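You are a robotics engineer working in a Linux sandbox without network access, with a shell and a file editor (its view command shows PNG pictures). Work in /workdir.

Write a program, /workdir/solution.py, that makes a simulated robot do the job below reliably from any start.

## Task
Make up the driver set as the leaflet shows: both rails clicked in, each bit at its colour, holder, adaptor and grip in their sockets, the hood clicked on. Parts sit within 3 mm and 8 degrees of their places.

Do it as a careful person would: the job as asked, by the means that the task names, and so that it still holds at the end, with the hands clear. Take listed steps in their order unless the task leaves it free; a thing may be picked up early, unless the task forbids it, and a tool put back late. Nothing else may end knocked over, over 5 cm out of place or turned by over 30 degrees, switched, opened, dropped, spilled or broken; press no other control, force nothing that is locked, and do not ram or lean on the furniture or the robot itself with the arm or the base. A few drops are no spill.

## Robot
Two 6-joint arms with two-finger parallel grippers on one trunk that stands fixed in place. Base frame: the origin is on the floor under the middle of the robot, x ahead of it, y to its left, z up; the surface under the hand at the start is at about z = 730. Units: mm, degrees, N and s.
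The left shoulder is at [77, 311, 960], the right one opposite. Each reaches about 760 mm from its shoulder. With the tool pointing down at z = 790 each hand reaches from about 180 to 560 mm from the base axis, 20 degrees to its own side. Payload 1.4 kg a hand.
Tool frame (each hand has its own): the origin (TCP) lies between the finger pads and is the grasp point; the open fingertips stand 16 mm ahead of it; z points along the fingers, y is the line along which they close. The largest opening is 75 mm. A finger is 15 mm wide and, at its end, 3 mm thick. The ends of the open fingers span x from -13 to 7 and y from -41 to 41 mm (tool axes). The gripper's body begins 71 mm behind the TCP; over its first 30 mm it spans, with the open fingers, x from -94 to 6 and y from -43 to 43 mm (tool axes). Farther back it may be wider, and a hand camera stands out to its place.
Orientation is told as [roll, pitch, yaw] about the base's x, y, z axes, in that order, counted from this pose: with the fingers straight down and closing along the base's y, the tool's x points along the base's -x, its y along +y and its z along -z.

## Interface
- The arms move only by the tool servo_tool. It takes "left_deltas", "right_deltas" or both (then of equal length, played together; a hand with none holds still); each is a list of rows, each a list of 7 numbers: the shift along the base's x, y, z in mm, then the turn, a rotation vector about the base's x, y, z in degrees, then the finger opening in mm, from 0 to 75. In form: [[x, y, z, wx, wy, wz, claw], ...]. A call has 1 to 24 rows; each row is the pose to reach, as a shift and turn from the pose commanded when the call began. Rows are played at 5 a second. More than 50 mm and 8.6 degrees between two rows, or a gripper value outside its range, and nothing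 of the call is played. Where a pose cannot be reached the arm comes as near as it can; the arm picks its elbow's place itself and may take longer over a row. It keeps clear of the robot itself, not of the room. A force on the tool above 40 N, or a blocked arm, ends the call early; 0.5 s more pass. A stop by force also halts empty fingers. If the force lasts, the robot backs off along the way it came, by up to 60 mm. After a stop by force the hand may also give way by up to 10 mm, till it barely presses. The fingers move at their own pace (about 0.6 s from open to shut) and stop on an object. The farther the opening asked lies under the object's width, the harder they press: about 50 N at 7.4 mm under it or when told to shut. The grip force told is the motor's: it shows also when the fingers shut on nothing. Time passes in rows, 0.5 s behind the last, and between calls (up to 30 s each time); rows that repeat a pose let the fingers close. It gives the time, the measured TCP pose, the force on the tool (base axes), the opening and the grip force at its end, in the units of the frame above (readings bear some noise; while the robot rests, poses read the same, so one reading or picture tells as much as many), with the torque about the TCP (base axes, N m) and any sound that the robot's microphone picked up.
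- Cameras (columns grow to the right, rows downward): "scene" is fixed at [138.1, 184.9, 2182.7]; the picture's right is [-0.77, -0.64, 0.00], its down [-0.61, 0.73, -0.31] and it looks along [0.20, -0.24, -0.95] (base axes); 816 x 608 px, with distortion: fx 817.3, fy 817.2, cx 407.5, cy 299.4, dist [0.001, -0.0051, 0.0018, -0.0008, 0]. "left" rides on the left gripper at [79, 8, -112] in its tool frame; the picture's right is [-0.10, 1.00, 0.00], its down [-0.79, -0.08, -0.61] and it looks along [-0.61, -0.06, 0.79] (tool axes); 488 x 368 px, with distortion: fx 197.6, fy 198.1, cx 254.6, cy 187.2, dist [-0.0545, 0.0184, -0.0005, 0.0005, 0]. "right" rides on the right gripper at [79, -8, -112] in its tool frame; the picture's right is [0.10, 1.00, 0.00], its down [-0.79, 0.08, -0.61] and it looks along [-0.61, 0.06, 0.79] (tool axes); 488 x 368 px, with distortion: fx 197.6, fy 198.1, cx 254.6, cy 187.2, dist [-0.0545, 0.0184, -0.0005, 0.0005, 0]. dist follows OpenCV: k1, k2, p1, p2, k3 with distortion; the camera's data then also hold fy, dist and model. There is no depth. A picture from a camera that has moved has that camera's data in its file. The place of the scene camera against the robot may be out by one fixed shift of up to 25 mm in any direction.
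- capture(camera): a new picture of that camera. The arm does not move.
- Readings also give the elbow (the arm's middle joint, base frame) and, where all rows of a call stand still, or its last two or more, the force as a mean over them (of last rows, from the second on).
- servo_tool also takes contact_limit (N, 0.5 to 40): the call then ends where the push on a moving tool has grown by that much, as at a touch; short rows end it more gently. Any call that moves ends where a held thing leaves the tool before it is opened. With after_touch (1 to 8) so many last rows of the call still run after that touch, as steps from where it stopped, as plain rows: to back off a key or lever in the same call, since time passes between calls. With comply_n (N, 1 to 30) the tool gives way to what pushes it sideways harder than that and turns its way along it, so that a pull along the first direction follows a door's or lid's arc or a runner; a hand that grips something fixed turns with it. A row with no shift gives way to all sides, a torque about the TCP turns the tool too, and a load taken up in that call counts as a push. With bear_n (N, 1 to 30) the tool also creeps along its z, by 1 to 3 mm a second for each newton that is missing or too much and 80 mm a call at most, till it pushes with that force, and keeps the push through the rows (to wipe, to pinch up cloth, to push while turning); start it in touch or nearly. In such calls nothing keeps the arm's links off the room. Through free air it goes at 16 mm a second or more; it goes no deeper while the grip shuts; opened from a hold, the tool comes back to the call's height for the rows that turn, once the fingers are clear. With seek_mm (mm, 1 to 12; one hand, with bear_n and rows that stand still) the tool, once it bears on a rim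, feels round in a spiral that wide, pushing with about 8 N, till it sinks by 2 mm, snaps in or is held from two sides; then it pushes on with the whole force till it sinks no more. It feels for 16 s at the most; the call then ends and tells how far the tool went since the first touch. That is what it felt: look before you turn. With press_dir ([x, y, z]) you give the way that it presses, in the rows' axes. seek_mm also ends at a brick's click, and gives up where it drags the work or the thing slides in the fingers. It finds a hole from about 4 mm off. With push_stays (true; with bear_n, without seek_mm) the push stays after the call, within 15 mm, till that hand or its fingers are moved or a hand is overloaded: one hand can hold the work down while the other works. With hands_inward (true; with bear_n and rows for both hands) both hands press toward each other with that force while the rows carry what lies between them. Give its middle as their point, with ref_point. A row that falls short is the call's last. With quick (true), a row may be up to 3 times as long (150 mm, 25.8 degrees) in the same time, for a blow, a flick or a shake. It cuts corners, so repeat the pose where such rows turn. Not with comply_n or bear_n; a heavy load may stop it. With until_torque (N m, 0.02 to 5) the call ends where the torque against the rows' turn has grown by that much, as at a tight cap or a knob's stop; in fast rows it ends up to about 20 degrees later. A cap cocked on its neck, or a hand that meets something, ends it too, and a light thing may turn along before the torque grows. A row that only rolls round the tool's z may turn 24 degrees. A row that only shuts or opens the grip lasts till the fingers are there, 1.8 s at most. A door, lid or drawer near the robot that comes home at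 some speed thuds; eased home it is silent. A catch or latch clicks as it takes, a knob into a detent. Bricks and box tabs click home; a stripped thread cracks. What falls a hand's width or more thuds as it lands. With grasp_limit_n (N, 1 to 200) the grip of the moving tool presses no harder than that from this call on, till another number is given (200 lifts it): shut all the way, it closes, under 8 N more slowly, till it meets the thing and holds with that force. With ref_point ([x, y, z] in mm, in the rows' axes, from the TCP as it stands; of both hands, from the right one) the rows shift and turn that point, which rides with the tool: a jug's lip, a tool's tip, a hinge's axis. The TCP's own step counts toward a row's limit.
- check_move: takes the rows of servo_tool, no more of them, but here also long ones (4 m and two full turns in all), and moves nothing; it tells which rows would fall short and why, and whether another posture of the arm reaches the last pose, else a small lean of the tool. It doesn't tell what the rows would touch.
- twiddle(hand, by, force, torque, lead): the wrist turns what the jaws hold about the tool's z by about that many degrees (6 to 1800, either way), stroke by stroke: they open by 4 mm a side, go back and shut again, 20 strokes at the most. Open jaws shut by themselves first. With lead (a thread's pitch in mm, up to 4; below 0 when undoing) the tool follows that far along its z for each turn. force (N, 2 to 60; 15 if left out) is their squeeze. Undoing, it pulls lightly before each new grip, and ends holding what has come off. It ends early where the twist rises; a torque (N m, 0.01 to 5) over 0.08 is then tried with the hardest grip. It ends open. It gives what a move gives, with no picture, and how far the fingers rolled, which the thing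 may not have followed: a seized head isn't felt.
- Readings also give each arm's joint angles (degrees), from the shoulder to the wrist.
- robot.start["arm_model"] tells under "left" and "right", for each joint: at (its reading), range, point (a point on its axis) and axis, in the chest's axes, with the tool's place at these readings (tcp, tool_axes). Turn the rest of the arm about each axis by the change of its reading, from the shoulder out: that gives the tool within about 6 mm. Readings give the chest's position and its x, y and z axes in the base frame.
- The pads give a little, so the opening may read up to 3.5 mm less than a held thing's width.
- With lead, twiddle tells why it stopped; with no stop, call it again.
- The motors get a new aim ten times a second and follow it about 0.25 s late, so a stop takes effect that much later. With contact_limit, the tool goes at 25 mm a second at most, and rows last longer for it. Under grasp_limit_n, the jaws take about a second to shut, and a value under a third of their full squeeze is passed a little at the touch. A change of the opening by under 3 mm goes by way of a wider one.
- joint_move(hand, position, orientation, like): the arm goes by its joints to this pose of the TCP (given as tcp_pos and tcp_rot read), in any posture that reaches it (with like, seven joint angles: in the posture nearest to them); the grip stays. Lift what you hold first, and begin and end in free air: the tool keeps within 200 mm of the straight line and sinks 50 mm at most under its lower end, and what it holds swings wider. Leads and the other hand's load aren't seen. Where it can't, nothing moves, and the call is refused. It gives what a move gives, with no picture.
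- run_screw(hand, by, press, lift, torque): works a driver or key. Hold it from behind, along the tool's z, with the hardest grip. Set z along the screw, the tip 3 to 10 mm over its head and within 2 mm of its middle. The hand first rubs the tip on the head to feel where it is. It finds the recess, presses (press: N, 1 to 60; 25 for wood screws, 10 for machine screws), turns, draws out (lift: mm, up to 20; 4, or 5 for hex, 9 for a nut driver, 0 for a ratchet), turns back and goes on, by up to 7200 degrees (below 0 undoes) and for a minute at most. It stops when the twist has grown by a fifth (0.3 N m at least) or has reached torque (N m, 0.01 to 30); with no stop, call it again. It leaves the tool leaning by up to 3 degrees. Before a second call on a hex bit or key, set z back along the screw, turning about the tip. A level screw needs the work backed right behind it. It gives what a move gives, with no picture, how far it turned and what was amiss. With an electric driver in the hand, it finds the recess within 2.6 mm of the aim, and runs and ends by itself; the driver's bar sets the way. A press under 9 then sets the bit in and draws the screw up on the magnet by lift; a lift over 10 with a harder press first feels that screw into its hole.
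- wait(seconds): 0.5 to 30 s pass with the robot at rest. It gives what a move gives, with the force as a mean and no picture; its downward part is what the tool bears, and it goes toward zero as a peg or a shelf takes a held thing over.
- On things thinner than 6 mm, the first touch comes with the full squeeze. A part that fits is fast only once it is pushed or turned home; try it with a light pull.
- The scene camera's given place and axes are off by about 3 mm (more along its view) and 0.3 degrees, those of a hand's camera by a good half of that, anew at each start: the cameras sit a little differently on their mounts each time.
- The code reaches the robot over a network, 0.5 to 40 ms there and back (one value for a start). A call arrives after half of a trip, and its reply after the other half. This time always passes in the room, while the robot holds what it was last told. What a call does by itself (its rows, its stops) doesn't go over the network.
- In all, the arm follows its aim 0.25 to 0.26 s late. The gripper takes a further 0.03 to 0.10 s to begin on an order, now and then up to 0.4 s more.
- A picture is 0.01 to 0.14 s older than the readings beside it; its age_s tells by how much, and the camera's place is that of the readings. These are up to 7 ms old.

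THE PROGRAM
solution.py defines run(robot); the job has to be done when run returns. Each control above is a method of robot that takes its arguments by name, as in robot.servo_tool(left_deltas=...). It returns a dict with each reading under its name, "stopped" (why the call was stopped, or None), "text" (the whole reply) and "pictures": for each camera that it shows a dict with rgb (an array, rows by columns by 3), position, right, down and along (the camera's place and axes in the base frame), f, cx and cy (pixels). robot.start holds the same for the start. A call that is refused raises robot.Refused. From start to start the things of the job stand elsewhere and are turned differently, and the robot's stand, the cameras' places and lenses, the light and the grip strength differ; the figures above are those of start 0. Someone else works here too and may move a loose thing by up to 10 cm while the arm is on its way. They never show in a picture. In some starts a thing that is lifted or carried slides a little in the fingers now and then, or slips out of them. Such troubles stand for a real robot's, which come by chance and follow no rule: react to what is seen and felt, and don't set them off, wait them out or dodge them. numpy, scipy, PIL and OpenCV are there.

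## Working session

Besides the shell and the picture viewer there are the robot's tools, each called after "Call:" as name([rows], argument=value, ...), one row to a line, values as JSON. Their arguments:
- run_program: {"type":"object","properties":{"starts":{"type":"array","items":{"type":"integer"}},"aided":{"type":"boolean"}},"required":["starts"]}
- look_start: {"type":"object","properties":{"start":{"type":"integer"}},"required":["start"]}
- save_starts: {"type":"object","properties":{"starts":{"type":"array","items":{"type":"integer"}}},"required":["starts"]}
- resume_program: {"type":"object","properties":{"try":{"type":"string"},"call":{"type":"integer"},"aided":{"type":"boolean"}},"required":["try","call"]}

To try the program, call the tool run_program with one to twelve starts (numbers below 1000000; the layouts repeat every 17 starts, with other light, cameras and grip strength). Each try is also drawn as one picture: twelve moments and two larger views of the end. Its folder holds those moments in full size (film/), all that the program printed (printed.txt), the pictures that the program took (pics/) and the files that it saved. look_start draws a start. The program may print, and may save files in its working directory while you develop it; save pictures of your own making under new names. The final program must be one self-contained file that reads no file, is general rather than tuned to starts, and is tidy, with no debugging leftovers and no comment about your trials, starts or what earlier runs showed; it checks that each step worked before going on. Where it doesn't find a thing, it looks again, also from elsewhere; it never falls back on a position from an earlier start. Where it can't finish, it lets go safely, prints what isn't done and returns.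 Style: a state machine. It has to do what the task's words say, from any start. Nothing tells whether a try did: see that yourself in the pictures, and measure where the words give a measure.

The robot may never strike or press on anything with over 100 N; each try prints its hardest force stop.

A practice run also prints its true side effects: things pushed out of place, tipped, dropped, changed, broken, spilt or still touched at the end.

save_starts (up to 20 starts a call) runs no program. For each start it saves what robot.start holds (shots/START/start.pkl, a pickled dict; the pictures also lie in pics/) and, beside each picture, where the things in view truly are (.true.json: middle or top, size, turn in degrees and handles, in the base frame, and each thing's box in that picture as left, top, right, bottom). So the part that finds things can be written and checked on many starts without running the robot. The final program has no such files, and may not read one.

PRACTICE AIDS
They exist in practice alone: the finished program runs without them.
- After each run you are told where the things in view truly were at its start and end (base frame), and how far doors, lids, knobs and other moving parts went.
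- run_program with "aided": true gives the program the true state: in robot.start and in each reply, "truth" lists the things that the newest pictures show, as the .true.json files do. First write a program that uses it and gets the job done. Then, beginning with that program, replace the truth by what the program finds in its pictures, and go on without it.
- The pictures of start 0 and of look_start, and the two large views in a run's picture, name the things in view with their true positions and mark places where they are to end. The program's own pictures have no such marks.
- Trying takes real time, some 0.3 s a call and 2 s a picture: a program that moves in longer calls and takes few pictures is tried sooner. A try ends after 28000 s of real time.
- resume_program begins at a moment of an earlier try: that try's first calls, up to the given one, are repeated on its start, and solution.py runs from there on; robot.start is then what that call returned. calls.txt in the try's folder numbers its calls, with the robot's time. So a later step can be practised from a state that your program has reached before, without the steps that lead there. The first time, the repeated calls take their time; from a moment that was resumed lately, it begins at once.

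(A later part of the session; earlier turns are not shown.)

```bash
cd /workdir && cat src/36_finder.py
```

```text
# ---------------------------------------------------------------------------------------------
# Finding parts: first by colours that nothing known explains, then by their edges.
# ---------------------------------------------------------------------------------------------

SIGHT, CLOSE_SIGHT = 300.0, 250.0           # how far off a part is made out on open ground, and among other things
WORK_WIDTH = 490.0                          # to either side of the board's middle; other things stand beyond
LEANING_PLAY = np.array([2, 2, 1, 3, 3, 3])
LENIENT = np.float32([0.7, 0.55, 0.55, 0.55])       # a part's colours are less sure than the background's


def tones(colours):
    """Colours as brightness and tint, scaled so that 1 is a plain difference."""
    colours = np.float32(colours) + 10
    total = colours.sum(-1, keepdims=True)
    return np.concatenate([np.log(total) / 0.4, colours / total / 0.035], -1)


def apart(these, those):
    gap = these - those
    return np.sqrt(np.einsum("...c,...c->...", gap, gap))


def colour_gain(view, bodies):
    """How the camera renders each colour, told by the board's wood."""
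    grid = lattice(*(range(0, size, 6) for size in view.valid.shape[::-1]))[None]
    wood = view.inside(grid) & (np.abs(view.cast(bodies, grid)[0] - WOOD) < 1).all(-1)
    return np.median(view.read(grid)[wood], axis=0) / WOOD if wood.sum() > 30 else np.ones(3)


def presence(view, bodies, body, gain):
    """How much more the picture's colours are those of a body than those of what lies behind it."""
    pixels = view.project(carry(body.frame, body.shape.cloud))
    grid = lattice(*np.linspace(pixels.min(0), pixels.max(0), 25).T)[None]
    own, _, owner, trust = view.cast(bodies + [body], grid)
    mine = (owner == len(bodies)) & view.inside(grid) & (trust > 0.12)
    shown, own, behind = (tones(colours[mine]) for colours in (view.read(grid) / gain, own, view.cast(bodies, grid)[0]))
    return np.sum(apart(shown, behind).clip(0, 3) - apart(shown * LENIENT, own * LENIENT).clip(0, 3)) / (len(own) + 1)


class Finder:
    """What one view shows besides the known bodies, of which the board is the first."""

    def __init__(self, view, bodies, ground):
        self.view, self.bodies, self.ground, self.top = view, list(bodies), ground, bodies[0].frame[2, 3]
        self.filled = []                    # the holes in which parts have been found
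        rows, columns = view.valid.shape
        self.grid = np.stack(np.meshgrid(np.arange(0, columns, 2.0), np.arange(0, rows, 2.0)), -1)
        drawn, _, owner, _ = view.cast(bodies, self.grid)
        soft = cv2.GaussianBlur(view.image, (0, 0), 0.7)
        coarse, valid = soft[::2, ::2], view.valid[::2, ::2]
        gain = colour_gain(view, bodies)
        table = valid & (owner < 0) & (apart(tones(coarse / gain), tones(UNKNOWN)) < 2)
        if table.sum() > 300:
            drawn[owner < 0] = np.median(coarse[table], axis=0) / gain
        self.tones, self.unlikes = tones(soft / gain), {}
        self.odd = apart(self.tones, tones(cv2.medianBlur(np.uint8(soft), 61) / gain))
        expected = tones(np.pad(drawn.repeat(2, 0).repeat(2, 1), ((2, 2), (2, 2), (0, 0)), "edge"))
        for down, right in itertools.product((0, 2, 4), repeat=2):
            self.odd = np.minimum(self.odd, apart(self.tones, expected[down:down + rows, right:right + columns]))
        self.open = view.valid & ~self.widened(np.isin(owner, [k for k, body in enumerate(bodies) if body.on_hand]))
        solid = [k for k, body in enumerate(bodies) if isinstance(body, Part) and body.shape.bulk == body.shape.pieces]
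        self.odd[self.widened(np.isin(owner, solid) | (apart(drawn, LABEL) < 1))] = 0
        self.known = Edges(view, bodies, 2.0)
        offset, alike = self.known.match(view, 2.0)
        self.confirmed = (alike > 0.6) & (np.abs(offset) < 1.2)
        explained = np.zeros((rows, columns), np.uint8)
        explained[tuple(np.round(self.known.pixels[self.confirmed]).astype(int).T[::-1])] = 1
        self.rest = copy.copy(view)         # the view without the edges that are explained
        self.rest.blurred = {1.5: view.slopes(1.5) * (1 - cv2.dilate(explained, np.ones((5, 5))))[..., None]}

    def widened(self, mask):
        """A mask on the coarse grid, as one on the picture with a small rim."""
        rows, columns = self.view.valid.shape
        return cv2.dilate(np.uint8(mask), np.ones((3, 3))).repeat(2, 0).repeat(2, 1)[:rows, :columns] > 0

    def unlike(self, colour):
        if tuple(colour) not in self.unlikes:
            self.unlikes[tuple(colour)] = apart(self.tones * LENIENT, tones(colour) * LENIENT).clip(0.6)
        return self.unlikes[tuple(colour)]

    def speaks_for(self, piece):
        """How much each pixel speaks for this piece. A thin red one shows only as a line of its tint."""
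        if np.ptp(piece.corners, axis=0).min() < 2.5:
            line = cv2.morphologyEx(self.tones[..., 1] - self.tones[..., 2], cv2.MORPH_TOPHAT, np.ones((7, 7)))
            return cv2.dilate(3 * line * (self.odd > 0.25) - 1, np.ones((3, 3)))
        return np.minimum(self.odd, 2.5) - np.minimum(self.unlike(piece.colours[0]), self.unlike(piece.colours[-1]))

    def evidence(self, part):
        """Points inside the part, their pieces and weights, and each piece's picture of what speaks for it."""
        pieces = [piece for piece in part.shape.pieces if piece.trust > 0.5 and np.ptp(piece.corners, axis=0).min() > 1]
        samples = [piece.samples() for piece in pieces]
        which = np.repeat(np.arange(len(pieces)), [len(points) for points in samples])
        weights = np.array([1.0 + (np.ptp(piece.corners, axis=0)[:2].min() > 11) for piece in pieces])[which]
        maps = np.clip([self.speaks_for(piece) for piece in pieces], -1, 1.5) * self.open
        return np.vstack(samples), which, weights / weights.sum(), maps

    def likeness(self, evidence, frames):
        """How well the colours fit the part at each frame, as far as it is in sight."""
        points, which, weights, maps = evidence
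        pixels = self.view.pixels(carry_each(inverse(self.view.camera) @ frames, points))
        at = np.clip(pixels + 0.5, 0, np.float32(self.open.shape[::-1]) - 1).astype(np.int32)
        return maps[which, at[..., 1], at[..., 0]] @ weights / (self.open[at[..., 1], at[..., 0]] @ weights).clip(0.6)

    def guesses(self, part, evidence, floors):
        """The part in each of its rests at each pixel that has its colours."""
        points, which, weights, maps = evidence
        main = np.bincount(which, weights).argmax()
        anchor = points[which == main].mean(0)
        strength = cv2.blur(maps[main].clip(0), (5, 5))[::2, ::2]
        rays = self.view.ground(self.grid, self.top + anchor[2] / 2) - self.view.camera[:3, 3]
        strength[(np.linalg.norm(rays, axis=-1) > SIGHT + 25) | (rays @ self.view.camera[:3, 2] < 0)] = 0
        pixels = self.grid[strength > max(0.15, np.sort(strength, axis=None)[-600])]
        for (rest, headings), (floor, within) in itertools.product(part.rests, floors):
            held = carry(rest, anchor)
            places = self.view.ground(pixels, self.top + floor + held[2]) - EZ * held[2]
            places = places[(np.abs(self.ground.under(places) - self.top - floor) < within)
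                            & (np.abs(places[:, 1] - self.bodies[0].frame[1, 3]) < WORK_WIDTH)]
            for some in np.array_split(places, len(places) * len(headings) // 4000 + 1) if len(places) else []:
                yield level_poses(some, headings) @ shifted(rest, -held * (1, 1, 0))

    @staticmethod
    def around(part, frame, count, shift, spin):
        """Poses spread evenly about this one: shifted on the floor, along and across, and turned if that shows."""
        centre, shows = carry(frame, part.middle), np.ptp(part.rests[0][1]) > 0 or frame[2, 2] < 0.9
        steps = (2 * qmc.Halton(3, scramble=False).random(count) - 1) * (*np.broadcast_to(shift, 2), spin * shows)
        turns = pose(centre) @ level_poses([(0, 0, 0)], steps[:, 2]) @ pose(-centre)
        return shifted(turns @ frame, steps * (1, 1, 0) @ turn(EZ * azimuth(frame[:, 0])).T)

    def leaning(self, part, frame):
        """The poses near this one in which the part would lean on uneven ground and that fit the edges best."""
        trial = Body(part.outline, frame)
        for count, shift, spin in ((110, 13, 14), (50, 4, 5)):
            level = nudged(trial.frame, np.r_[0, 0, 0, np.degrees(np.cross(trial.frame[:3, :3] @ frame[2, :3], EZ))])
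            laid = np.array([self.ground.laid(part, some) for some in self.around(part, level, count, shift, spin)])
            laid = laid[laid[:, 2, :3] @ frame[2, :3] < 0.999]
            if not len(laid):
                return []
            trial.frame = laid[len(laid) // 2]
            frames = np.concatenate([self.around(part, some, 20, shift / 4, spin / 4) for some in laid])
            sweep(self.rest, [trial], trial, frames, 1.5)
        return part.doubles(trial.frame)

    def drop(self, part, frame):
        """How far this pose is from one in which the part would rest."""
        here, laid = carry_each(np.array([frame, self.ground.laid(part, frame)]), part.shape.cloud)
        return np.abs(here - laid)[:, 2].mean()

    def settle(self, part, start, evidence, in_hole=False, askew=False):
        """Fits the part from this pose and tells the merit of the fit."""
        trial = Body(part.shape, start, LEANING_PLAY if askew else part.resting_play(start, 0.7 if in_hole else 3, 6))
        scene = [body.backdrop() for body in self.bodies] + [trial]
        if not in_hole:
            search(self.view, scene, trial, rounds=(2.0, 1.2))
        fit([self.view], scene, (2.5, 1.5))
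        if askew and trial.match > 0.5:     # one view leaves its depth open: it is where it would rest
            ray = unit(carry(trial.frame, part.middle) - self.view.camera[:3, 3])
            trial.frame = min((shifted(trial.frame, ray * depth) for depth in range(-9, 16, 3)),
                              key=lambda frame: self.drop(part, frame))
            fit([self.view], scene, (2.5, 1.5))
        cloud, trial.centre = carry(trial.frame, part.shape.cloud), carry(trial.frame, part.middle)
        trial.in_hole, trial.askew, trial.rivals = in_hole, askew, []
        trial.among = not in_hole and self.ground.under(cloud[cloud[:, 2] < cloud[:, 2].min() + 5]).max() > self.top + 4
        trial.colour = self.likeness(evidence, trial.frame[None])[0]
        drop = 0 if in_hole else self.drop(part, trial.frame)
        oddity = 0.08 * askew + 0.05 * (1 - start[2, 2]) + np.clip((drop - 1.5) / 10, 0, 0.45)
        trial.merit = trial.match + min(len(evidence[0]) / 50, 0.5) * np.clip(trial.colour, in_hole - 1, 1) - oddity
        trial.rank = trial.merit + 0.3 * np.log1p(trial.seen * trial.match) - 0.3 * askew
        trial.credible = self.credible(part, trial)
        return trial

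    def credible(self, part, trial):
        """Whether the fit is good, near and in plain sight, and the edges that it would hide are hidden indeed."""
        cloud = carry(trial.frame, part.shape.cloud)
        pixels = np.clip(self.view.project(cloud) + 0.5, 0, np.array(self.open.shape[::-1]) - 1).astype(int)
        trial.sight = self.open[pixels[:, 1], pixels[:, 0]].mean()
        reach = length(cloud.mean(0) - self.view.camera[:3, 3])
        hidden = np.all([self.view.cast([trial], self.known.pixels + side * self.known.across)[2] == 0
                         for side in (-2, 2)], axis=0) if len(self.confirmed) else []
        trial.through = 0 if trial.in_hole else self.confirmed[hidden].sum() / (np.sum(hidden) + 4 + trial.seen / 10)
        trial.reach = reach  #D
        if trial.among and (trial.through > 0.25 or reach > CLOSE_SIGHT or trial.seen < 20):
            return False
        return (trial.sight > 0.7 and reach < SIGHT and trial.seen > 8
                and trial.match > 0.25 + min(trial.seen, 100) / 300 and trial.merit > 0.7
                and (trial.through < 0.35 or trial.match > 0.8 or trial.merit > 1.1))

    def in_holes(self, part):
        """The best fit of a part in the holes that are meant for it, or of a block that has fallen in its own seat."""
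        holes = [self.bodies[0].frame @ pose(hole + (0,), part.seat[:3, :3]) for hole in part.holes]
        if isinstance(part, Block) and part.lost_at is not None:
            holes = [self.bodies[1].frame @ part.seat]
        holes = np.array([hole for hole in holes if all(length(hole[:3, 3] - foot) > 4 for foot in self.filled)])
        if not len(holes):
            return None
        evidence, near = self.evidence(part), self.view.inside(self.view.project(holes[:, :3, 3]))
        scores = np.where(near, self.likeness(evidence, holes), -9)
        enough = 0.2 if part.lead_in and len(evidence[0]) > 15 else -2          # few points tell nothing against it
        trials = [self.settle(part, hole, evidence, True) for hole in holes[scores > enough]]
        return max((trial for trial in trials if trial.credible), key=lambda trial: trial.merit, default=None)

    def candidates(self, part, evidence, anywhere):
        """Poses at the places that have the part's colours, with a score for colours and edges."""
        batches = list(self.guesses(part, evidence, [(-BOARD_THICK, 2), (0, 4)] + [(9, 6)] * anywhere))
        if not batches:
            return
        frames, scores = np.concatenate(batches), np.concatenate([self.likeness(evidence, some) for some in batches])
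        centres, others = carry_each(frames, [part.middle])[:, 0], [body.backdrop() for body in self.bodies[:2]]
        for _ in range(50 if anywhere else 20):
            k = scores.argmax()
            if scores[k] < 0.12:
                break
            trial = Body(part.outline, frames[k])
            for count, shift, spin in part.sweeps:
                nearby = self.around(part, trial.frame, count, shift, spin)
                edges = sweep(self.rest, others + [trial], trial, nearby, 1.5)
            yield edges + 0.25 * min(self.likeness(evidence, trial.frame[None])[0], 1), trial.frame
            alike = (np.abs(frames[:, 2, 2] - frames[k, 2, 2]) < 0.5) | isinstance(part, Block)
            scores[alike & (np.linalg.norm(centres - centres[k], axis=1) < 14)] = -1

    def fits_on_floors(self, part, evidence, anywhere):
        """Fits from the best candidates; near uneven ground also askew."""
        ranked = sorted(self.candidates(part, evidence, anywhere), key=lambda pair: -pair[0])
        centres = carry_each(np.reshape([frame for _, frame in ranked], (-1, 4, 4)), [part.middle])
        twins = np.tril(np.linalg.norm(centres - centres[:, 0], axis=2) < 4, -1).any(1)
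        for score, frame in list(itertools.compress(ranked, ~twins))[:6 if anywhere else 3]:
            if score < 0.6 * ranked[0][0]:
                break
            trials = [self.settle(part, start, evidence) for start in part.doubles(frame)]
            cloud = carry(frame, part.shape.cloud)
            floor = cloud[:, 2].min()
            around = self.ground.under(cloud[cloud[:, 2] < floor + 5, None] + lattice((-8, 0, 8), (-8, 0, 8), [0]))
            if np.abs(around - floor).max() > 4 and 0.3 < max(trial.match for trial in trials) < 0.85:
                trials += [self.settle(part, start, evidence, askew=True) for start in self.leaning(part, frame)]
            yield from trials

    def on_floors(self, part, anywhere=False):
        """The best fit of a part on the table or the board, or also on what stands there.
        Its rivals, the poses that fit nearly as well, are tried first in the next view, each with its handicap."""
        if part.racked and not anywhere:
            return None
        evidence = self.evidence(part)
        trials = [self.settle(part, frame, evidence, askew=askew) for frame, askew, _ in part.rivals]
        for trial, (*_, handicap) in zip(trials, part.rivals):
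            trial.rank += (0.6 - handicap) / 2
        if isinstance(part, Peg) and trials:
            trials += [self.settle(part, frame, evidence, askew=trials[0].askew)
                       for frame in part.doubles(trials[0].frame)[1:]]
        if not any(trial.credible and trial.match > 0.68 and not trial.askew for trial in trials):
            trials += self.fits_on_floors(part, evidence, anywhere)
        trials.sort(key=lambda trial: -trial.rank)
        best = next((trial for trial in trials if trial.credible and (anywhere or not trial.among)), None)
        near = [trial for trial in trials if best and length(trial.centre - best.centre) < 30]
        if not near or (near[0] is not best and length(step_between(near[0].frame, best.frame)) > 8):
            return None
        if isinstance(part, Peg) and trials[0].rank > near[0].rank + 0.25:
            return None
        for trial in near:
            if trial.rank > best.rank - 0.6 and len(best.rivals) < 8 and all(
                    length(step_between(trial.frame, rival[0])) > 8 for rival in best.rivals):
                best.rivals.append((trial.frame, trial.askew, best.rank - trial.rank))
        return best

    def assign(self, parts, sought=None):
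        """The parts that this view shows, each with its fit. The surest has the first claim to a place."""
        parts = list(parts)
        for spot in (self.in_holes, lambda part: self.on_floors(part, part is sought)):
            fits = {part: spot(part) for part in parts}
            while any(fits.values()):
                part = max((part for part in fits if fits[part]),
                           key=lambda part: fits[part].merit - part.refuted_at(fits[part].centre))
                best = fits.pop(part)
                parts.remove(part)
                yield part, best
                covered = self.widened(self.view.cast([best], self.grid)[2] == 0)
                self.odd[covered] = 0
                self.bodies.append(best)
                self.filled.append(best.frame[:3, 3])
                for other, trial in fits.items():
                    if trial and covered[self.widened(self.view.cast([trial], self.grid)[2] == 0)].any():
                        fits[other] = spot(other)
```

```bash
cd /workdir && cat src/90_job.py
```

```text
# ---------------------------------------------------------------------------------------------
# The job, as a state machine: each state is the method of its name, which returns the next state.
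# ---------------------------------------------------------------------------------------------

class State(enum.Enum):
    LOCATE = "find the board"
    CHOOSE = "take up the next part"
    SURVEY = "look over the bench"
    FIND = "search for a part"
    EXAMINE = "tell which way up a rail lies"
    APPROACH = "go over the part"
    DRAW_IN = "draw a far part nearer"
    GRASP = "take the part"
    CARRY = "bring it over its place"
    LINE_UP = "set its foot in the rim"
    SLIP_IN = "let a round part into its hole"
    SQUARE_UP = "turn a six-sided foot square"
    CLICK_IN = "press a rail or the hood home"
    BACK_OFF = "lift a part that did not go in"
    SET_DOWN = "put it down to take it anew"
    LET_GO = "open the jaws and check"
    RECOVER = "get clear after a setback"
    INSPECT = "check all seats"
    FINISH = "park the hands"
    DONE = "return"


# Points on the board to look at: at first, where that shows least, and in a search of the whole table.
SURVEY = [(10, 230), (140, 80), (140, -100), (-20, -140), (110, -290), (-60, -320)]
OUTSKIRTS = [(200, 0), (30, -380)]
TOUR = [(x, y) for x in (-140, 30, 200) for y in range(-420, 421, 140)]

# Where a part that misses its place is aimed in turn: along the pads and across them.
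PROBES = [(0.3, 0), (1.6, 0), (-1.1, 0), (0.3, 0), (0.3, 1.2), (0.3, -1.2), (3, 0), (-2.6, 0)]

GRASP_WEIGHTS = np.diag([0.7, 0.7, 0.7, 0.25, 0.25, 0.15])      # how much each kind of error matters
PAD_GIVE = 1.45                             # by how much less than its width the jaws read a slim round part
HOVER = 3.0                                 # over a rim, while lining up
PRESENT, SEATED = 0.9, 2.8                  # how plainly a part has to show in its seat, and how near to it
MOST_TRIES, MOST_STATES = 24, 900           # for one part and for the job, before giving up
GRACE = 20                                  # states for putting a part down and getting clear after that


class Job:
    def __init__(self, robot):
        self.robot, self.bench = robot, Bench()
        self.hands = Hands(robot, self.bench)
        self.parts, self.hood = self.bench.parts, self.bench.parts[-1]
        self.part = self.arm = self.grasp_row = self.stroke = self.way = None
        self.final = self.inspected = self.in_seat = False
        self.probe = self.states = 0
        self.sights = collections.deque()   # what is still to be looked at: point, height, roll

    def run(self):
        state, grace = State.LOCATE, GRACE
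        while state is not State.DONE and grace > 0:
            self.states += 1
            grace -= self.giving_up
            log(state.name, self.part and self.part.name, self.arm and self.arm.side)  #D
            try:
                state = getattr(self, state.name.lower())()
            except ValueError: import traceback; log("SETBACK CRASH", traceback.format_exc()); state = State.RECOVER  #D
            except Setback as trouble: log("SETBACK", trouble); state = State.RECOVER  #D
            except self.robot.Refused as trouble: log("SETBACK refused", trouble); state = State.RECOVER  #D
            except (Setback, self.robot.Refused, ValueError):       # the last: a fit that had nothing to go by
                state = State.RECOVER
            if halt(): break  #D
        undone = [part.name for part in self.parts if not part.seated]
        print("Not in place: " + ", ".join(undone) if undone else "The set is made up.")

    @property
    def giving_up(self):
        return self.states > MOST_STATES or any(part.tries > MOST_TRIES and not part.seated for part in self.parts)

    def planner(self):
        return Planner(self.bench, self.hands.arms, self.part)

    def locate(self):
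        """Finds the board from afar, by whichever camera shows it."""
        for camera in ("scene", "left", "right") * 2:
            if self.bench.locate(View(self.robot.capture(camera=camera)["pictures"][camera])):
                self.sights.extend((self.bench.on_board(x, y), 105, 0) for x, y in SURVEY)
                return State.CHOOSE
        return State.DONE

    def choose(self):
        """Takes up the next part in the leaflet's order, once it is known where everything is."""
        self.parts[:] = [part for part in self.parts if part.seated or part.tries <= MOST_TRIES - 2 or not VAR.get('drops') or log("SKIP", part.name)]  #D
        waiting = [part for part in self.parts if not part.seated]
        if not waiting or self.giving_up:
            return State.FINISH
        if self.sights:
            return State.SURVEY
        lost = [part for part in waiting if not part.found and not part.searches]
        self.part = self.bench.sought = (lost + waiting)[0]
        if not self.part.found:
            return State.FIND
        if isinstance(self.part, Rail) and self.part.unread:
            return State.EXAMINE
        return State.INSPECT if self.part is self.hood and not self.inspected else State.APPROACH

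    def survey(self):
        """Looks at the next stretch of the bench from near by."""
        self.hands.look_at(*self.sights.popleft())
        if self.part is not None and self.part.found:
            self.sights.clear()
            self.part.searches = 0
        return State.CHOOSE

    def find(self):
        """Plans a search for the part: where it was last, around there, and then all over the table."""
        part, bench = self.part, self.bench
        last = part.lost_at if part.frame is None else part.centre
        if last is None:
            first = part.holes[::3] if part.racked else OUTSKIRTS[::1 if isinstance(part, Rail) else -1]
            points = [bench.on_board(x, y) for x, y in first + SURVEY]
        else:
            points = [np.r_[last[:2], bench.top] + turn(EZ * 90 * k) @ (55, 55, 0) * (k > 0) for k in range(5)]
        points += sorted((bench.on_board(x, y) for x, y in TOUR), key=lambda point: length(point - points[0]))
        height, roll = ((100, 15), (95, -65), (125, -20), (95, 65))[part.finds % 4]
        self.sights.extend((point, height, roll) for point in points)
        part.tries += 1 + 4 * (part.searches > 0)
        part.searches, part.finds = part.searches + 1, part.finds + 1
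        return State.SURVEY

    def examine(self):
        """Looks at a rail whose holes have not shown from several sides, to tell which way up it lies."""
        rail = self.part
        for roll in (0, 65, -65):
            if rail.found and rail.unread:
                self.hands.look_at(rail.centre, 90, roll, 60)
        return State.APPROACH if rail.found else State.CHOOSE

    def approach(self):
        """Brings a hand over the part and makes sure that it is still there and can be taken as planned."""
        part = self.part
        part.tries += 1
        planner = self.planner()
        self.stroke = planner.stroke()
        if self.stroke is not None:
            return State.DRAW_IN
        choice = planner.pick()
        if choice is None:
            part.found = False
            return State.CHOOSE
        self.arm, self.grasp_row = choice
        tool, width, _, self.final, _ = self.grasp_row
        planned = part.frame
        log("  pick", self.arm.side, describe(part.frame @ tool), self.final, self.arm.solve(part.frame @ tool)[1])  #D
        self.hands.travel(self.arm, opened(planned @ tool, PICK_GAP), width + 2 * PICK_GAP)
        self.bench.look(self.arm)
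        if not part.found or length(step_between(planned, part.frame)) > 14:
            return State.CHOOSE
        lifted = shifted(part.frame, EZ)[None]
        free = np.isfinite(self.planner().costs(self.arm, lifted, Grasps([self.grasp_row]), PICK_GAP)).all()
        return State.GRASP if free else State.CHOOSE

    def draw_in(self):
        """Draws a part that lies far off nearer, with the shut fingers hooked behind it."""
        self.arm, tool, shift = self.stroke
        arm, part, planned = self.arm, self.part, self.part.frame
        log("  stroke", arm.side, describe(part.frame @ tool), shift, arm.solve(part.frame @ tool)[1])  #D

        def goal():
            return shifted(part.frame @ tool, (HOOK + 4) * EZ)

        self.hands.travel(arm, goal(), 0)
        self.bench.look(arm)
        if part.found and length(step_between(planned, part.frame)) < 14:
            part.strokes += 1
            self.hands.descend(arm, goal())
            self.hands.align(arm, goal, np.zeros(3), GRASP_WEIGHTS, 0.7, 2)
            end = shifted(part.frame @ tool, shift - EZ * length(shift) / 12)      # a hand that draws back rises
            arm.move([part.frame @ tool, end], CREEPING)
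            log("  drawn", step_between(end, arm.true))  #D
            part.rivals = [(frame, False, 0) for frame in (shifted(part.frame, shift), part.frame)]
            part.frame = part.rivals[0][0]
            self.hands.rise(arm)
            self.bench.look(arm)
        return State.CHOOSE

    def grasp(self):
        """Shuts the jaws on the part and lifts it."""
        arm, part, (tool, width, *_) = self.arm, self.part, self.grasp_row
        part.misses.append((arm.side, tool))

        def goal(back=0.0):
            ready = opened(part.frame @ tool, PICK_GAP)
            return shifted(ready, back * upward(ready))

        points = hand_at(goal()[None], [arm.claw])[0]
        on_floor = (points[:, 2] - self.bench.ground.under(points)).min() < 1.5
        stand_off = RUN_IN * abs(goal()[2, 1]) * on_floor       # sloping jaws come to the floor short of the part
        self.hands.descend(arm, goal(stand_off))
        if self.hands.align(arm, lambda: goal(stand_off), np.zeros(3), GRASP_WEIGHTS, 0.5, 3) > 3:
            raise Setback("the hand did not get to the part")
        closing = step_between(goal(), part.frame @ tool)
        if on_floor:
            self.hands.feel_floor(arm, goal()[:3, 3] - 0.6 * closing[:3] * (1, 1, 0))
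        if length(closing) > 2:
            arm.press(arm.true[:3, 3], closing, FLOOR_PUSH * on_floor, width)
        arm.set_claw(0)
        if on_floor:
            off, along = arm.true[:3, 3] - (part.frame @ tool)[:3, 3], unit(np.cross(arm.true[:3, 1], EZ))
            part.frame = shifted(part.frame, off - along * (along @ off))
        self.check_kind()
        held = inverse(arm.true) @ part.frame
        by_edges = arm.opening > part.width + 0.6
        part.frame = part.anchor = shifted(held, -EY * carry(held, part.middle)) if by_edges else part.squared(held)
        part.set_held(True)
        part.askew, arm.load, self.probe = False, part, 0
        log("  shut", arm.opening, part.frame[:3, 3])  #D
        self.check_load()
        self.hands.rise(arm)
        self.check_load()
        self.bench.look(arm)
        log("  lifted", arm.opening)  #D
        part.misses.pop()
        return State.CARRY

    def check_kind(self):
        """Tells from the width between the jaws whether they have the part, and which way round."""
        arm, part = self.arm, self.part
        if isinstance(part, Rail):
            if arm.opening > part.width:
                raise Setback("the jaws hold the rail by its edges")
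            part.turn_right(lambda frame: abs(part.breadth(inverse(arm.true) @ frame) - arm.opening - 1) < 1)
        elif part.lead_in and 0.5 < abs(arm.opening + PAD_GIVE - part.width) < 4 and len(part.refuted) < 4:
            self.bench.refute(part, arm.opening + PAD_GIVE)
            raise Setback("the jaws have something of another width")

    def check_load(self):
        arm, part = self.arm, self.arm.load
        if arm.opening < part.breadth(part.frame) - 6:
            part.lost_at, part.frame, arm.load = arm.true[:3, 3], None, None
            part.found = part.keyed = False
            part.set_held(False)
            raise Setback("the jaws are empty")

    def carry(self):
        """Takes the part over its seat, or over a place where it can be taken anew."""
        arm, part = self.arm, self.part
        self.way = self.planner().delivery(arm, self.final and not self.giving_up)
        if self.way is None:
            raise Setback("there is no room for the part")
        planned = part.frame
        log("  way", self.way.cost, "seat" if self.way.rest is None else carry(inverse(self.bench.board.frame), self.way.rest[:3, 3]), describe(self.way.release @ inverse(planned)), arm.solve(self.way.release @ inverse(planned))[1])  #D
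        self.hands.travel(arm, self.way.release @ inverse(planned))
        self.check_load()
        placed = self.bench.look(arm)
        if length(step_between(planned, part.frame)) > 3.5:
            return State.CARRY
        if self.way.rest is not None:
            return State.SET_DOWN
        if not placed:
            raise Setback("the picture does not show the case")
        self.hands.descend(arm, self.over_rim(HOVER + 1))
        return State.LINE_UP

    def seat(self):
        """Where the held part is aimed: at its seat, or a little beside it once it has missed."""
        along, across = np.multiply(PROBES[self.probe], max(1, self.part.span / 110))
        heading = turn(EZ * azimuth(self.arm.true[:, 1]))
        return shifted(self.bench.nearest_seat(self.part, self.way.release), heading @ (across, along, 0))

    def to_go(self):
        """The step from where the held part is to its seat."""
        return step_between(self.arm.true @ self.part.frame, self.seat())

    def slant(self):
        """The way up from the seat along the arc on which the shoulder lowers the part, for each mm of height."""
        swing = self.arm.swing(self.seat()[:3, 3])
        return swing / swing[2]

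    def over_rim(self, height=HOVER):
        return shifted(self.seat(), EZ * self.part.entry + self.slant() * height) @ inverse(self.part.frame)

    def line_up(self):
        """Brings the part's foot just over the rim of its place and dips it in."""
        arm, part = self.arm, self.part
        weights = np.diag(part.weights)
        weights[:2, 2] = -part.weights[:2] * self.slant()[:2]
        if self.hands.align(arm, self.over_rim, part.frame[:3, 3], weights, 0.22, 3) > 2.5:
            raise Setback("the part did not get over its place")
        arm.heard = ""
        arm.dip(self.seat()[:3, 3], -self.to_go()[2] - part.entry + 2.5)
        log("  dip ->", -self.to_go())  #D
        return State.SLIP_IN if isinstance(part, Peg) else State.CLICK_IN

    def push(self, down, force, twist=0.0):
        """Pushes the held part down its seat's axis and tells how high over the seat it is then."""
        arm, part, step = self.arm, self.part, self.to_go().clip(-0.8, 0.8)
        step[2], step[5] = -down, step[5] if isinstance(part, Block) else twist
        arm.press((arm.true @ part.frame)[:3, 3], step, force)
        self.check_load()
        self.bench.look(arm, survey=False)
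        log("  push", down, force, twist, "->", -self.to_go(), arm.force, arm.heard)  #D
        return -self.to_go()[2]

    def slip_in(self):
        """Lets a round part into its hole; a six-sided foot that sticks at the start is twisted till it drops."""
        part = self.part
        height = self.push(5, 2)
        twists = self.planner().twists(self.arm) if part.lead_in else []
        square = not part.lead_in or (part.keyed and part.tries == 1)
        mouth = part.entry + (0.7 if self.probe else -1)         # at first it has to be plainly in the hole
        while mouth > height > part.entry / 2:
            before, height = height, self.push(min(height, 6), 3)
            while height > max(before - 2.5, part.entry / 2):
                if not twists:
                    return State.BACK_OFF
                height, square = self.push(2, 3, twists.pop(0)), False
        if height > part.entry / 2:
            return State.BACK_OFF
        for force in (3, 6):
            if height > 1.5:
                height = self.push(height + 0.5, force)
        self.in_seat = True
        return State.LET_GO if square else State.SQUARE_UP

    def square_up(self):
        """Brings a six-sided foot to the middle of its play: it is turned to the end of it, where it slips in
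        a light grip, and about half as far back."""
        twists = self.planner().twists(self.arm)[:4]
        ahead = [twist for twist in twists if twist == twists[0]]
        self.arm.relax()
        self.arm.set_claw(0, SLIPPING_SQUEEZE)
        for twist in ahead + [-sum(ahead) * 0.27] * 2:
            self.push(0, 0, twist)
        return State.LET_GO

    def click_in(self):
        """Presses a rail or the hood ever harder till it clicks, rocking it if it doesn't."""
        arm, part = self.arm, self.part
        height = self.push(-self.to_go()[2] + 0.5, 2)
        if height > 3.5 and "snap" not in arm.heard:
            height = self.push(2, 3)
        for force, along in ((6, 0), (10, 0), (15, 0), (21, 0), (27, 0), (20, 0.15), (20, -0.15), (30, 0)):
            if "snap" in arm.heard or height > 3.5:
                break
            arm.press(carry(arm.true @ part.frame, (along * part.size[0], 0, 0)), np.zeros(6), force)
            log("  press", force, along, arm.force, arm.heard)  #D
        self.in_seat = "snap" in arm.heard
        return State.LET_GO if self.in_seat else State.BACK_OFF

    def back_off(self):
        """Lifts a part that did not go in, to try a little beside. When all of that fails it is taken anew."""
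        arm = self.arm
        arm.relax()
        arm.move([shifted(arm.true, EZ * max(self.to_go()[2] + self.part.entry + HOVER + 1, 3))], CREEPING)
        self.check_load()
        self.probe = (self.probe + 1) % len(PROBES)
        if not self.probe:
            self.final = False
            raise Setback("the part does not go in")
        return State.LINE_UP if self.probe % 3 else State.CARRY

    def set_down(self):
        """Stands the part on open ground, from where it is taken anew."""
        arm, part = self.arm, self.part

        def goal():
            return shifted(self.way.release, 1.5 * EZ) @ inverse(part.frame)

        self.hands.descend(arm, goal())
        self.hands.align(arm, goal, part.frame[:3, 3], np.diag([0.2, 0.2, 0.3, 0.6, 0.6, 0.1]), 0.4, 2)
        low = carry(arm.true @ part.frame, part.shape.cloud)[:, 2].min() - self.bench.ground.under(self.way.rest[:3, 3])
        arm.press(arm.true[:3, 3], (0, 0, -low - 0.5, 0, 0, 0), 1)
        return State.LET_GO

    def let_go(self):
        """Opens the jaws, draws the hand back and looks whether the part has stayed."""
        arm, part = self.arm, self.part
        arm.relax()
        if not self.in_seat:                # pads that spring back from a full squeeze can flick a part over
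            arm.set_claw(0, LIGHT_SQUEEZE)
        frame, claw = arm.true @ part.frame, part.breadth(part.frame) + 2 * LEAVE_GAP
        part.seated = part.found = self.in_seat
        part.frame = frame if part.seated else pose(np.r_[frame[:2, 3], self.way.rest[2, 3]], self.way.rest[:3, :3])
        part.set_held(False)
        part.misses, part.rivals, arm.load, self.in_seat = [], [(part.frame, False, 0)], None, False
        if isinstance(part, Rail):
            part.clues = [(frame[:3, 2], 0.5)]
        arm.set_claw(claw)
        if abs(arm.true[2, 1]) > 0.7:       # the lower finger slides out level from under a part that tips
            arm.move([shifted(arm.true, 14 * unit(upward(arm.true) * (1, 1, 0)))], CREEPING)
        self.hands.rise(arm)
        if self.bench.look(arm) and part.seated and isinstance(part, Peg):
            for told in self.bench.check_seats(arm, [part]).values():
                if told[0] < PRESENT or length(told[1:]) > SEATED:
                    return State.INSPECT
        return State.CHOOSE

    def recover(self):
        """Gets the hands back into free air after a setback, and finds out whether the part is still held."""
        if self.part is not None and not self.sights:
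            self.part.tries += 1
        for arm in self.hands.arms:
            if arm.adrift:
                arm.reset_aim(shifted(arm.true, 3 * EZ))
            if arm.load is not None:
                arm.set_claw(0)
                self.check_load()
            elif not arm.parked and self.part is not None:
                arm.set_claw(max(arm.claw, self.part.width + 2 * LEAVE_GAP))
            self.hands.rise(arm)
        if self.arm is None or self.arm.load is None:
            return State.INSPECT if isinstance(self.part, Peg) and self.part.frame is None else State.CHOOSE
        self.final = self.final and self.part.tries % 4 != 0
        self.bench.look(self.arm)
        return State.CARRY

    def inspect(self):
        """Looks the set over from three places. What is missing or stands proud has to be done again; a part that
        has slipped may have fallen into its seat."""
        pegs = [part for part in self.parts if isinstance(part, Peg)]
        verdicts = collections.defaultdict(list)
        for y in (60, 0, -60):
            arm = self.hands.look_at(self.bench.on_board(0, y), 95)
            expected = [peg for peg in pegs if peg.seated or (peg is self.part and not peg.found)]
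            for part, told in self.bench.check_seats(arm, expected).items() if arm else []:
                verdicts[part].append(told)
        for part, told in verdicts.items():
            shows, *off = np.mean(sorted(told, key=lambda values: values[0])[-2:], axis=0)      # the two plainest
            if shows > PRESENT:
                part.frame, part.found = shifted(self.bench.seat_of(part), off), True
            elif part.seated:
                part.found = False
            part.seated = shows > PRESENT and length(off) < SEATED
        self.inspected = all(part.seated for part in pegs)
        return State.CHOOSE

    def finish(self):
        """Leaves both hands empty and clear of the bench."""
        for arm in self.hands.arms:
            self.hands.park(arm)
        return State.DONE


def run(robot):
    robot = wrap(robot)  #D
    Job(robot).run()
    finish()  #D
def describe(T): return "l%d t%d" % (np.degrees(np.arctan2(-T[2, 0], -T[2, 2])), np.degrees(np.arcsin(T[2, 1])))  #D
```

```bash
cd /workdir && cat src/60_bench.py
```

```text
# ---------------------------------------------------------------------------------------------
# The bench: what is known of the things on the table, kept up to date by looking.
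# ---------------------------------------------------------------------------------------------

BOARD_TOP = 740.0
CASE_PLAY = np.array([0.15, 0.15, 0.01, 0.01, 0.01, 0.06])      # how far each may have moved since the last look
SEAT_PLAY = np.array([0.3, 0.3, 0.1, 0.1, 0.1, 0.3])
ASKEW_PLAY = np.array([1.0, 1.0, 1.0, 2.0, 2.0, 2.0])


def held_play(arm, down, across, swing):
    """Weights for the pose of a held part, which can slide between the pads and swing about them."""
    fall = -upward(arm.true) @ arm.true[:3, :3]
    lever = np.radians(np.cross(EY, arm.load.anchor[:3, 3] - 8 * EZ))
    ways = np.array([np.r_[fall, 0, 0, 0] * down, np.r_[np.cross(EY, fall), 0, 0, 0] * across,
                     np.r_[lever, EY] * swing])
    return np.linalg.inv(ways.T @ ways + np.diag([0.05, 0.25, 0.05, 0.25, 0.05, 0.25]) ** 2)


class Bench:
    def __init__(self):
        self.parts = set_of_parts()
        self.board, self.case = Body(board_shape(), None), Body(case_shape(), None, CASE_PLAY)
        self.leaflet = Body(leaflet_shape(), None, used=False)
        self.view = self.ground = self.sought = None

    def locate(self, view):
        """Finds the board, with the case on it, and the leaflet behind it in a view from afar."""
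        outline = Body(Shape(self.board.shape.pieces + self.case.shape.pieces[:9]), pose((500, -50, BOARD_TOP)))
        places = lattice(range(380, 620, 6), range(-260, 200, 6), [BOARD_TOP])
        sweep(view, [outline], outline, level_poses(places, range(-4, 5, 2)), 3.0)
        outline.play = np.array([5, 5, 5, 0.1, 0.1, 1])
        search(view, [outline], outline)
        outline.play = np.array([15, 15, 15, 0.3, 0.3, 1])
        fit([view], [outline], (4.0, 2.0, 1.5))
        log("board", outline.frame[:3, 3], outline.match)  #D
        if outline.match < 0.3:
            return False
        level = level_poses([(*outline.frame[:2, 3], BOARD_TOP)], [azimuth(outline.frame[:, 0])])[0]
        view.frame = level @ inverse(outline.frame) @ view.frame
        self.board.frame = self.case.frame = level

        both = [Body(outline.shape, level, used=False), Body(self.leaflet.shape, level @ pose((230, 0, -BOARD_THICK)))]
        places = lattice(range(190, 300, 4), range(-150, 150, 4), [-BOARD_THICK])
        sweep(view, both, both[1], level @ level_poses(places, range(-10, 11, 2)), 2.0)
        both[1].play = np.array([5, 5, 0.1, 0.1, 3, 2])
        fit([view], both, (4.0, 2.0, 1.5))
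        self.leaflet.frame = both[1].frame
        self.ground = Relief(self.board, [self.board, self.case, self.leaflet])
        log("leaflet", step_between(level, self.leaflet.frame), both[1].match)  #D
        return True

    @property
    def top(self):
        return self.board.frame[2, 3]

    def on_board(self, x, y, z=0.0):
        return carry(self.board.frame, (x, y, z))

    def lying(self):
        """The parts whose places are known and that no hand holds."""
        return [part for part in self.parts if part.found and not part.on_hand]

    def relief(self, without=None):
        """All that a hand could run into. A part that went missing may still be where it was."""
        parts = [part for part in self.parts if part.frame is not None and not part.on_hand and part is not without]
        return Relief(self.board, [self.board, self.case, self.leaflet] + parts)

    def seat_of(self, part):
        """Where a part's foot belongs. A bit's seat goes with its rail."""
        seat = self.case.frame @ part.seat
        if part.rail is not None and part.rail.seated:
            seat = part.rail.frame @ inverse(self.nearest_seat(part.rail, part.rail.frame)) @ seat
        return seat

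    def nearest_seat(self, part, frame):
        """The part's seat, turned so that it is most like this pose."""
        seats = self.seat_of(part) @ part.seats()
        return seats[(seats[:, :3, 0] @ frame[:3, 0]).argmax()]

    def refute(self, part, width):
        """What was taken for this part has another width. If just one loose part is that wide, it is that one."""
        part.refuted.append(part.centre)
        part.found, part.rivals = False, []
        fitting = [other for other in self.parts if abs(other.width - width) <= 0.5 and not other.seated]
        if len(fitting) == 1:
            other = fitting[0]
            other.frame, other.found, other.keyed, other.lead = part.frame, True, part.keyed, part.lead
            other.rivals, part.frame, part.lost_at = [(part.frame, False, 0)], None, None

    def bodies(self, arm):
        """The bodies that this hand's camera can meet, each with its play, and the poses that some are tied to."""
        ties = {}
        for part in self.lying():
            part.used = not part.seated or isinstance(part, Block)
            if not part.seated:
                part.play = ASKEW_PLAY if part.askew else part.resting_play(part.frame, 1.0, 2.0)
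            elif part.used:
                part.play, ties[part] = SEAT_PLAY, self.nearest_seat(part, part.frame)
            else:
                part.play, part.frame = None, self.seat_of(part)
        held = [] if arm.load is None else [arm.load]
        for part in held:
            part.used, part.play, ties[part] = True, held_play(arm, 0.15, 0.08, 0.1), part.anchor
        opening = max([arm.opening] + [part.breadth(part.frame) for part in held])
        fingers = Body(finger_shape(opening), np.eye(4), on_hand=True, used=False)
        return [self.board, self.case, self.leaflet, fingers] + self.lying() + held, ties

    def calibrate(self, arm):
        """Finds out from the fingers, half shut and open, how the camera sits on the hand. A fit counts if it is
        the best so far."""
        frame, play = np.eye(4), np.array([1.8, 1.5, 1.8, 0.2, 0.2, 0.2])
        for claw in (20, WIDE_OPEN):
            arm.set_claw(claw)
            view, fingers = arm.picture().fixed(), Body(finger_shape(arm.opening), frame, play, on_hand=True)
            bodies = [fingers, self.board.backdrop(), self.case.backdrop(), self.leaflet]
            search(view, bodies, fingers)
            fit([view], bodies, (4.0, 2.0, 1.5), {fingers: frame})
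            frame, play = fingers.frame, np.linalg.inv(fingers.spread)
        if fingers.match > max(arm.mount_match, 0.5):
            arm.mount, arm.mount_match = inverse(frame) @ arm.mount, fingers.match
        log("calib", arm.side, step_between(np.eye(4), frame), fingers.match)  #D

    def look(self, arm, survey=True):
        """Takes a picture and learns from it where the hand is and, in a survey, what has changed."""
        view = self.view = arm.picture()
        bodies, ties = self.bodies(arm)
        placed = self.place(view, bodies, ties, (8.0,) * survey + (4.0, 2.0, 1.5))
        shot(arm, view, bodies, placed)  #D
        if placed:
            arm.learn(view)
        elif self.sought in self.lying() and not self.sought.seated:
            self.sought.play = self.sought.resting_play(self.sought.frame, 3.0, 3.0)
            fit([view.fixed()], [body.backdrop() for body in bodies if body is not self.sought] + [self.sought])
        if survey and arm.load is not None and arm.load.lead is not None:
            self.read_ends(view, bodies, arm.load)
        if arm.load is not None and (survey or (isinstance(arm.load, Peg) and not arm.bias.any())):
            self.follow_slide(view, bodies, arm, 0.1 if survey else 0.2)
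        if survey and placed:
            self.take_stock(view, arm)
            for part in self.lying():
                if isinstance(part, Rail) and not part.seated:
                    self.read_faces(view, self.bodies(arm)[0], part)
                elif part is self.sought and part.lead is not None and part.frame[2, 2] < 0.9:
                    self.read_ends(view, self.bodies(arm)[0], part)
        return placed

    def place(self, view, bodies, ties, reaches):
        """Fits the view, searching ever more widely, till the board and the case are seen where they should be."""
        before, play = {item: item.frame for item in [view] + bodies}, view.play
        unsure = np.trace(np.linalg.inv(play)[:3, :3]) > 12
        for attempt, wider in enumerate((1, 1, 2, 2, 3)):
            if attempt or unsure:
                view.play = play / wider ** 2
                search(view, bodies, view, (6.0, 4.0, 2.5, 1.5) if attempt else (4.0, 2.5, 1.5), attempt)
            view.play = play
            fit([view], bodies, reaches, {**before, **ties})
            seen = self.board.seen + self.case.seen
            view.match = (self.board.seen * self.board.match + self.case.seen * self.case.match) / max(seen, 1e-6)
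            view.attempt, view.seen = attempt, seen  #D
            if view.match > 0.46 and seen > 8:
                return True
            for item, frame in before.items():
                item.frame = frame
        return False

    @staticmethod
    def follow_slide(view, bodies, arm, margin):
        """Finds a held part anew if it has slid between the pads. Of each round of ways in which it can have slid
        the best one counts, if it fits better than the pose before by the margin."""
        part, up = arm.load, upward(arm.true) @ arm.true[:3, :3]
        others = [body.backdrop() for body in bodies if body is not part]
        for slides in part.slides:
            better = []
            for spreads, handicap in slides:
                trial = Body(part.shape, part.anchor, held_play(arm, *spreads), on_hand=True)
                if spreads[0] < 3:
                    fit([view.fixed()], others + [trial], (4.0,), {trial: part.anchor})
                elif part.match < 0.7:
                    search(view, others + [trial], trial, (2.5, 1.5))
                fit([view.fixed()], others + [trial], (2.5, 1.5), {trial: part.anchor})
                rise = up @ (carry(trial.frame, part.middle) - carry(part.anchor, part.middle))
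                if (rise < (2.5 if isinstance(part, Peg) else 6 + 4 * (trial.match > 0.6))
                        and carry(trial.frame, part.shape.cloud)[:, 2].min() < TIP - 2
                        and trial.match > max(part.match + margin + handicap, 0.45)
                        and trial.seen * trial.match > part.seen * part.match + 1.5):
                    better.append((trial.match - handicap, trial))
            if better:
                trial = max(better, key=lambda pair: pair[0])[1]
                log("slid", part.name, step_between(part.anchor, trial.frame), part.match, trial.match, part.seen, trial.seen)  #D
                part.frame = part.anchor = trial.frame
                part.seen, part.match = trial.seen, trial.match
            if part.match > 0.75:
                break

    def take_stock(self, view, arm):
        """Looks for the parts that are missing, and anew for those that do not fit where they were."""
        near = [part for part in self.lying() if not part.seated and part.seen > 12
                and length(part.centre - view.camera[:3, 3]) < SIGHT - 30]
        doubted = [part for part in near if part.match < 0.3 / (1 + part.false_alarms)
                   or (isinstance(part, Block) and part.seen > 60 and (part.match < 0.6 or part is self.sought))]
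        missing = doubted + [part for part in self.parts if not part.found]
        for part in doubted:
            log("doubt", part.name, part.seen, part.match)  #D
            part.found = False
        if not missing:
            return
        finder = Finder(view.fixed(), self.bodies(arm)[0], self.ground)
        for part, trial in finder.assign(missing, self.sought):
            moved = np.inf if part.frame is None else length(carry(trial.frame, part.middle) - part.centre)
            if part in doubted and moved > 10 and trial.match < part.match + 0.1:
                continue
            stayed = moved < 5 and trial.frame[2, 2] * part.frame[2, 2] > 0.9
            part.false_alarms = stayed * (part.false_alarms + (part not in doubted and part.searches > 0))
            if stayed and isinstance(part, Peg):
                trial.frame = pose(trial.frame[:3, 3], part.frame[:3, :3])
            elif isinstance(part, Peg) and (moved > 5 or trial.frame[:3, 2] @ part.frame[:3, 2] < 0.9):
                part.lead = 0.0 if trial.frame[2, 2] < 0.9 else None
            if isinstance(part, Block):
                trial.frame = part.like_before(trial.frame)
            if moved > 30 and isinstance(part, Rail):
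                part.clues = []
            part.keyed = trial.in_hole or (stayed and part.keyed)
            part.frame, part.askew, part.rivals, part.found = trial.frame, trial.askew, trial.rivals, True
            part.match = trial.match
            log("found", part.name, carry(inverse(self.board.frame), part.centre), part.frame[2, :3], trial.colour, trial.match, trial.askew, part.keyed)  #D
        for part in doubted:
            if not part.found and (part.match > 0.3 or finder.likeness(finder.evidence(part), part.frame[None]) > 1.1):
                part.found = all(length(other.centre - part.centre) > 30 for other in self.lying()
                                 if other.name == part.name)

    @staticmethod
    def read_ends(view, bodies, peg):
        """Turns a peg that has fallen over end for end once it has fitted the pictures better that way round."""
        trials = [Body(peg.shape, frame, np.array([1, 1, 1, 1, 1, 1.0]), peg.on_hand)
                  for frame in (peg.frame, peg.frame @ peg.reverse)]
        for trial in trials:
            fit([view.fixed()], [body.backdrop() for body in bodies if body is not peg] + [trial], (2.5, 1.5))
        if min(trial.seen for trial in trials) > 12:
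            peg.lead += trials[0].match - trials[1].match
        log("ends", peg.name, peg.lead, trials[0].match, trials[1].match, trials[0].seen, trials[1].seen)  #D
        if peg.lead < 0:
            peg.lead, peg.frame, peg.match, peg.rivals = -peg.lead, peg.frame @ peg.reverse, trials[1].match, []
            peg.anchor = peg.frame

    @staticmethod
    def read_faces(view, bodies, rail):
        """Notes which of the rail's faces that are in plain sight have holes, and which have none."""
        others = [body for body in bodies if body is not rail]
        for frame in rail.doubles(rail.frame) if rail.match > 0.5 else []:
            rows = carry(inverse(view.camera) @ frame, rail.ROW + lattice(range(-8, 9, 2), (-2, 0, 2), [0])[:, None])
            pixels, row = view.pixels(rows), rows[len(rows) // 2]
            facing = -unit(row.mean(0)) @ view.camera[:3, :3].T @ frame[:3, 2]
            if facing > 0.4 and length(row.mean(0)) < SIGHT + 50 and view.inside(pixels).all() and (
                    view.cast(others, view.pixels(row))[1] > row[:, 2] - 3).all():
                steps = np.diff(np.log(view.read(pixels).mean(2) + 10)) * (1, -1, 1, -1, 1, -1)
                contrast = np.abs(np.median(steps, axis=1)).max()
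                rail.clues.append((frame[:3, 2], 3 if contrast > 0.35 else -1))
                if rail.votes([frame])[0] < 4: log("face", frame[:3, 2], facing, contrast)  #D
        rail.turn_right()

    def check_seats(self, arm, parts):
        """What the last view tells of each of these parts' seats that it shows: how plainly the part's colours and
        edges are there, and by what step it is off."""
        view, bodies, told = self.view.fixed(), self.bodies(arm)[0], {}
        gain = colour_gain(view, bodies)
        for part in parts:
            others = [body.backdrop() for body in bodies if body is not part]
            seat = self.seat_of(part)
            trial = Body(part.shape, seat, np.array([1, 1, 3, 2, 2, 2]))
            fit([view], others + [trial], (4.0, 2.0, 1.5))
            if trial.seen > 12:
                off = carry(trial.frame, part.middle) - carry(seat, part.middle)
                told[part] = np.r_[presence(view, others, trial, gain) + trial.match, off]
                log("check", part.name, told[part], trial.seen, trial.match)  #D
        return told
```

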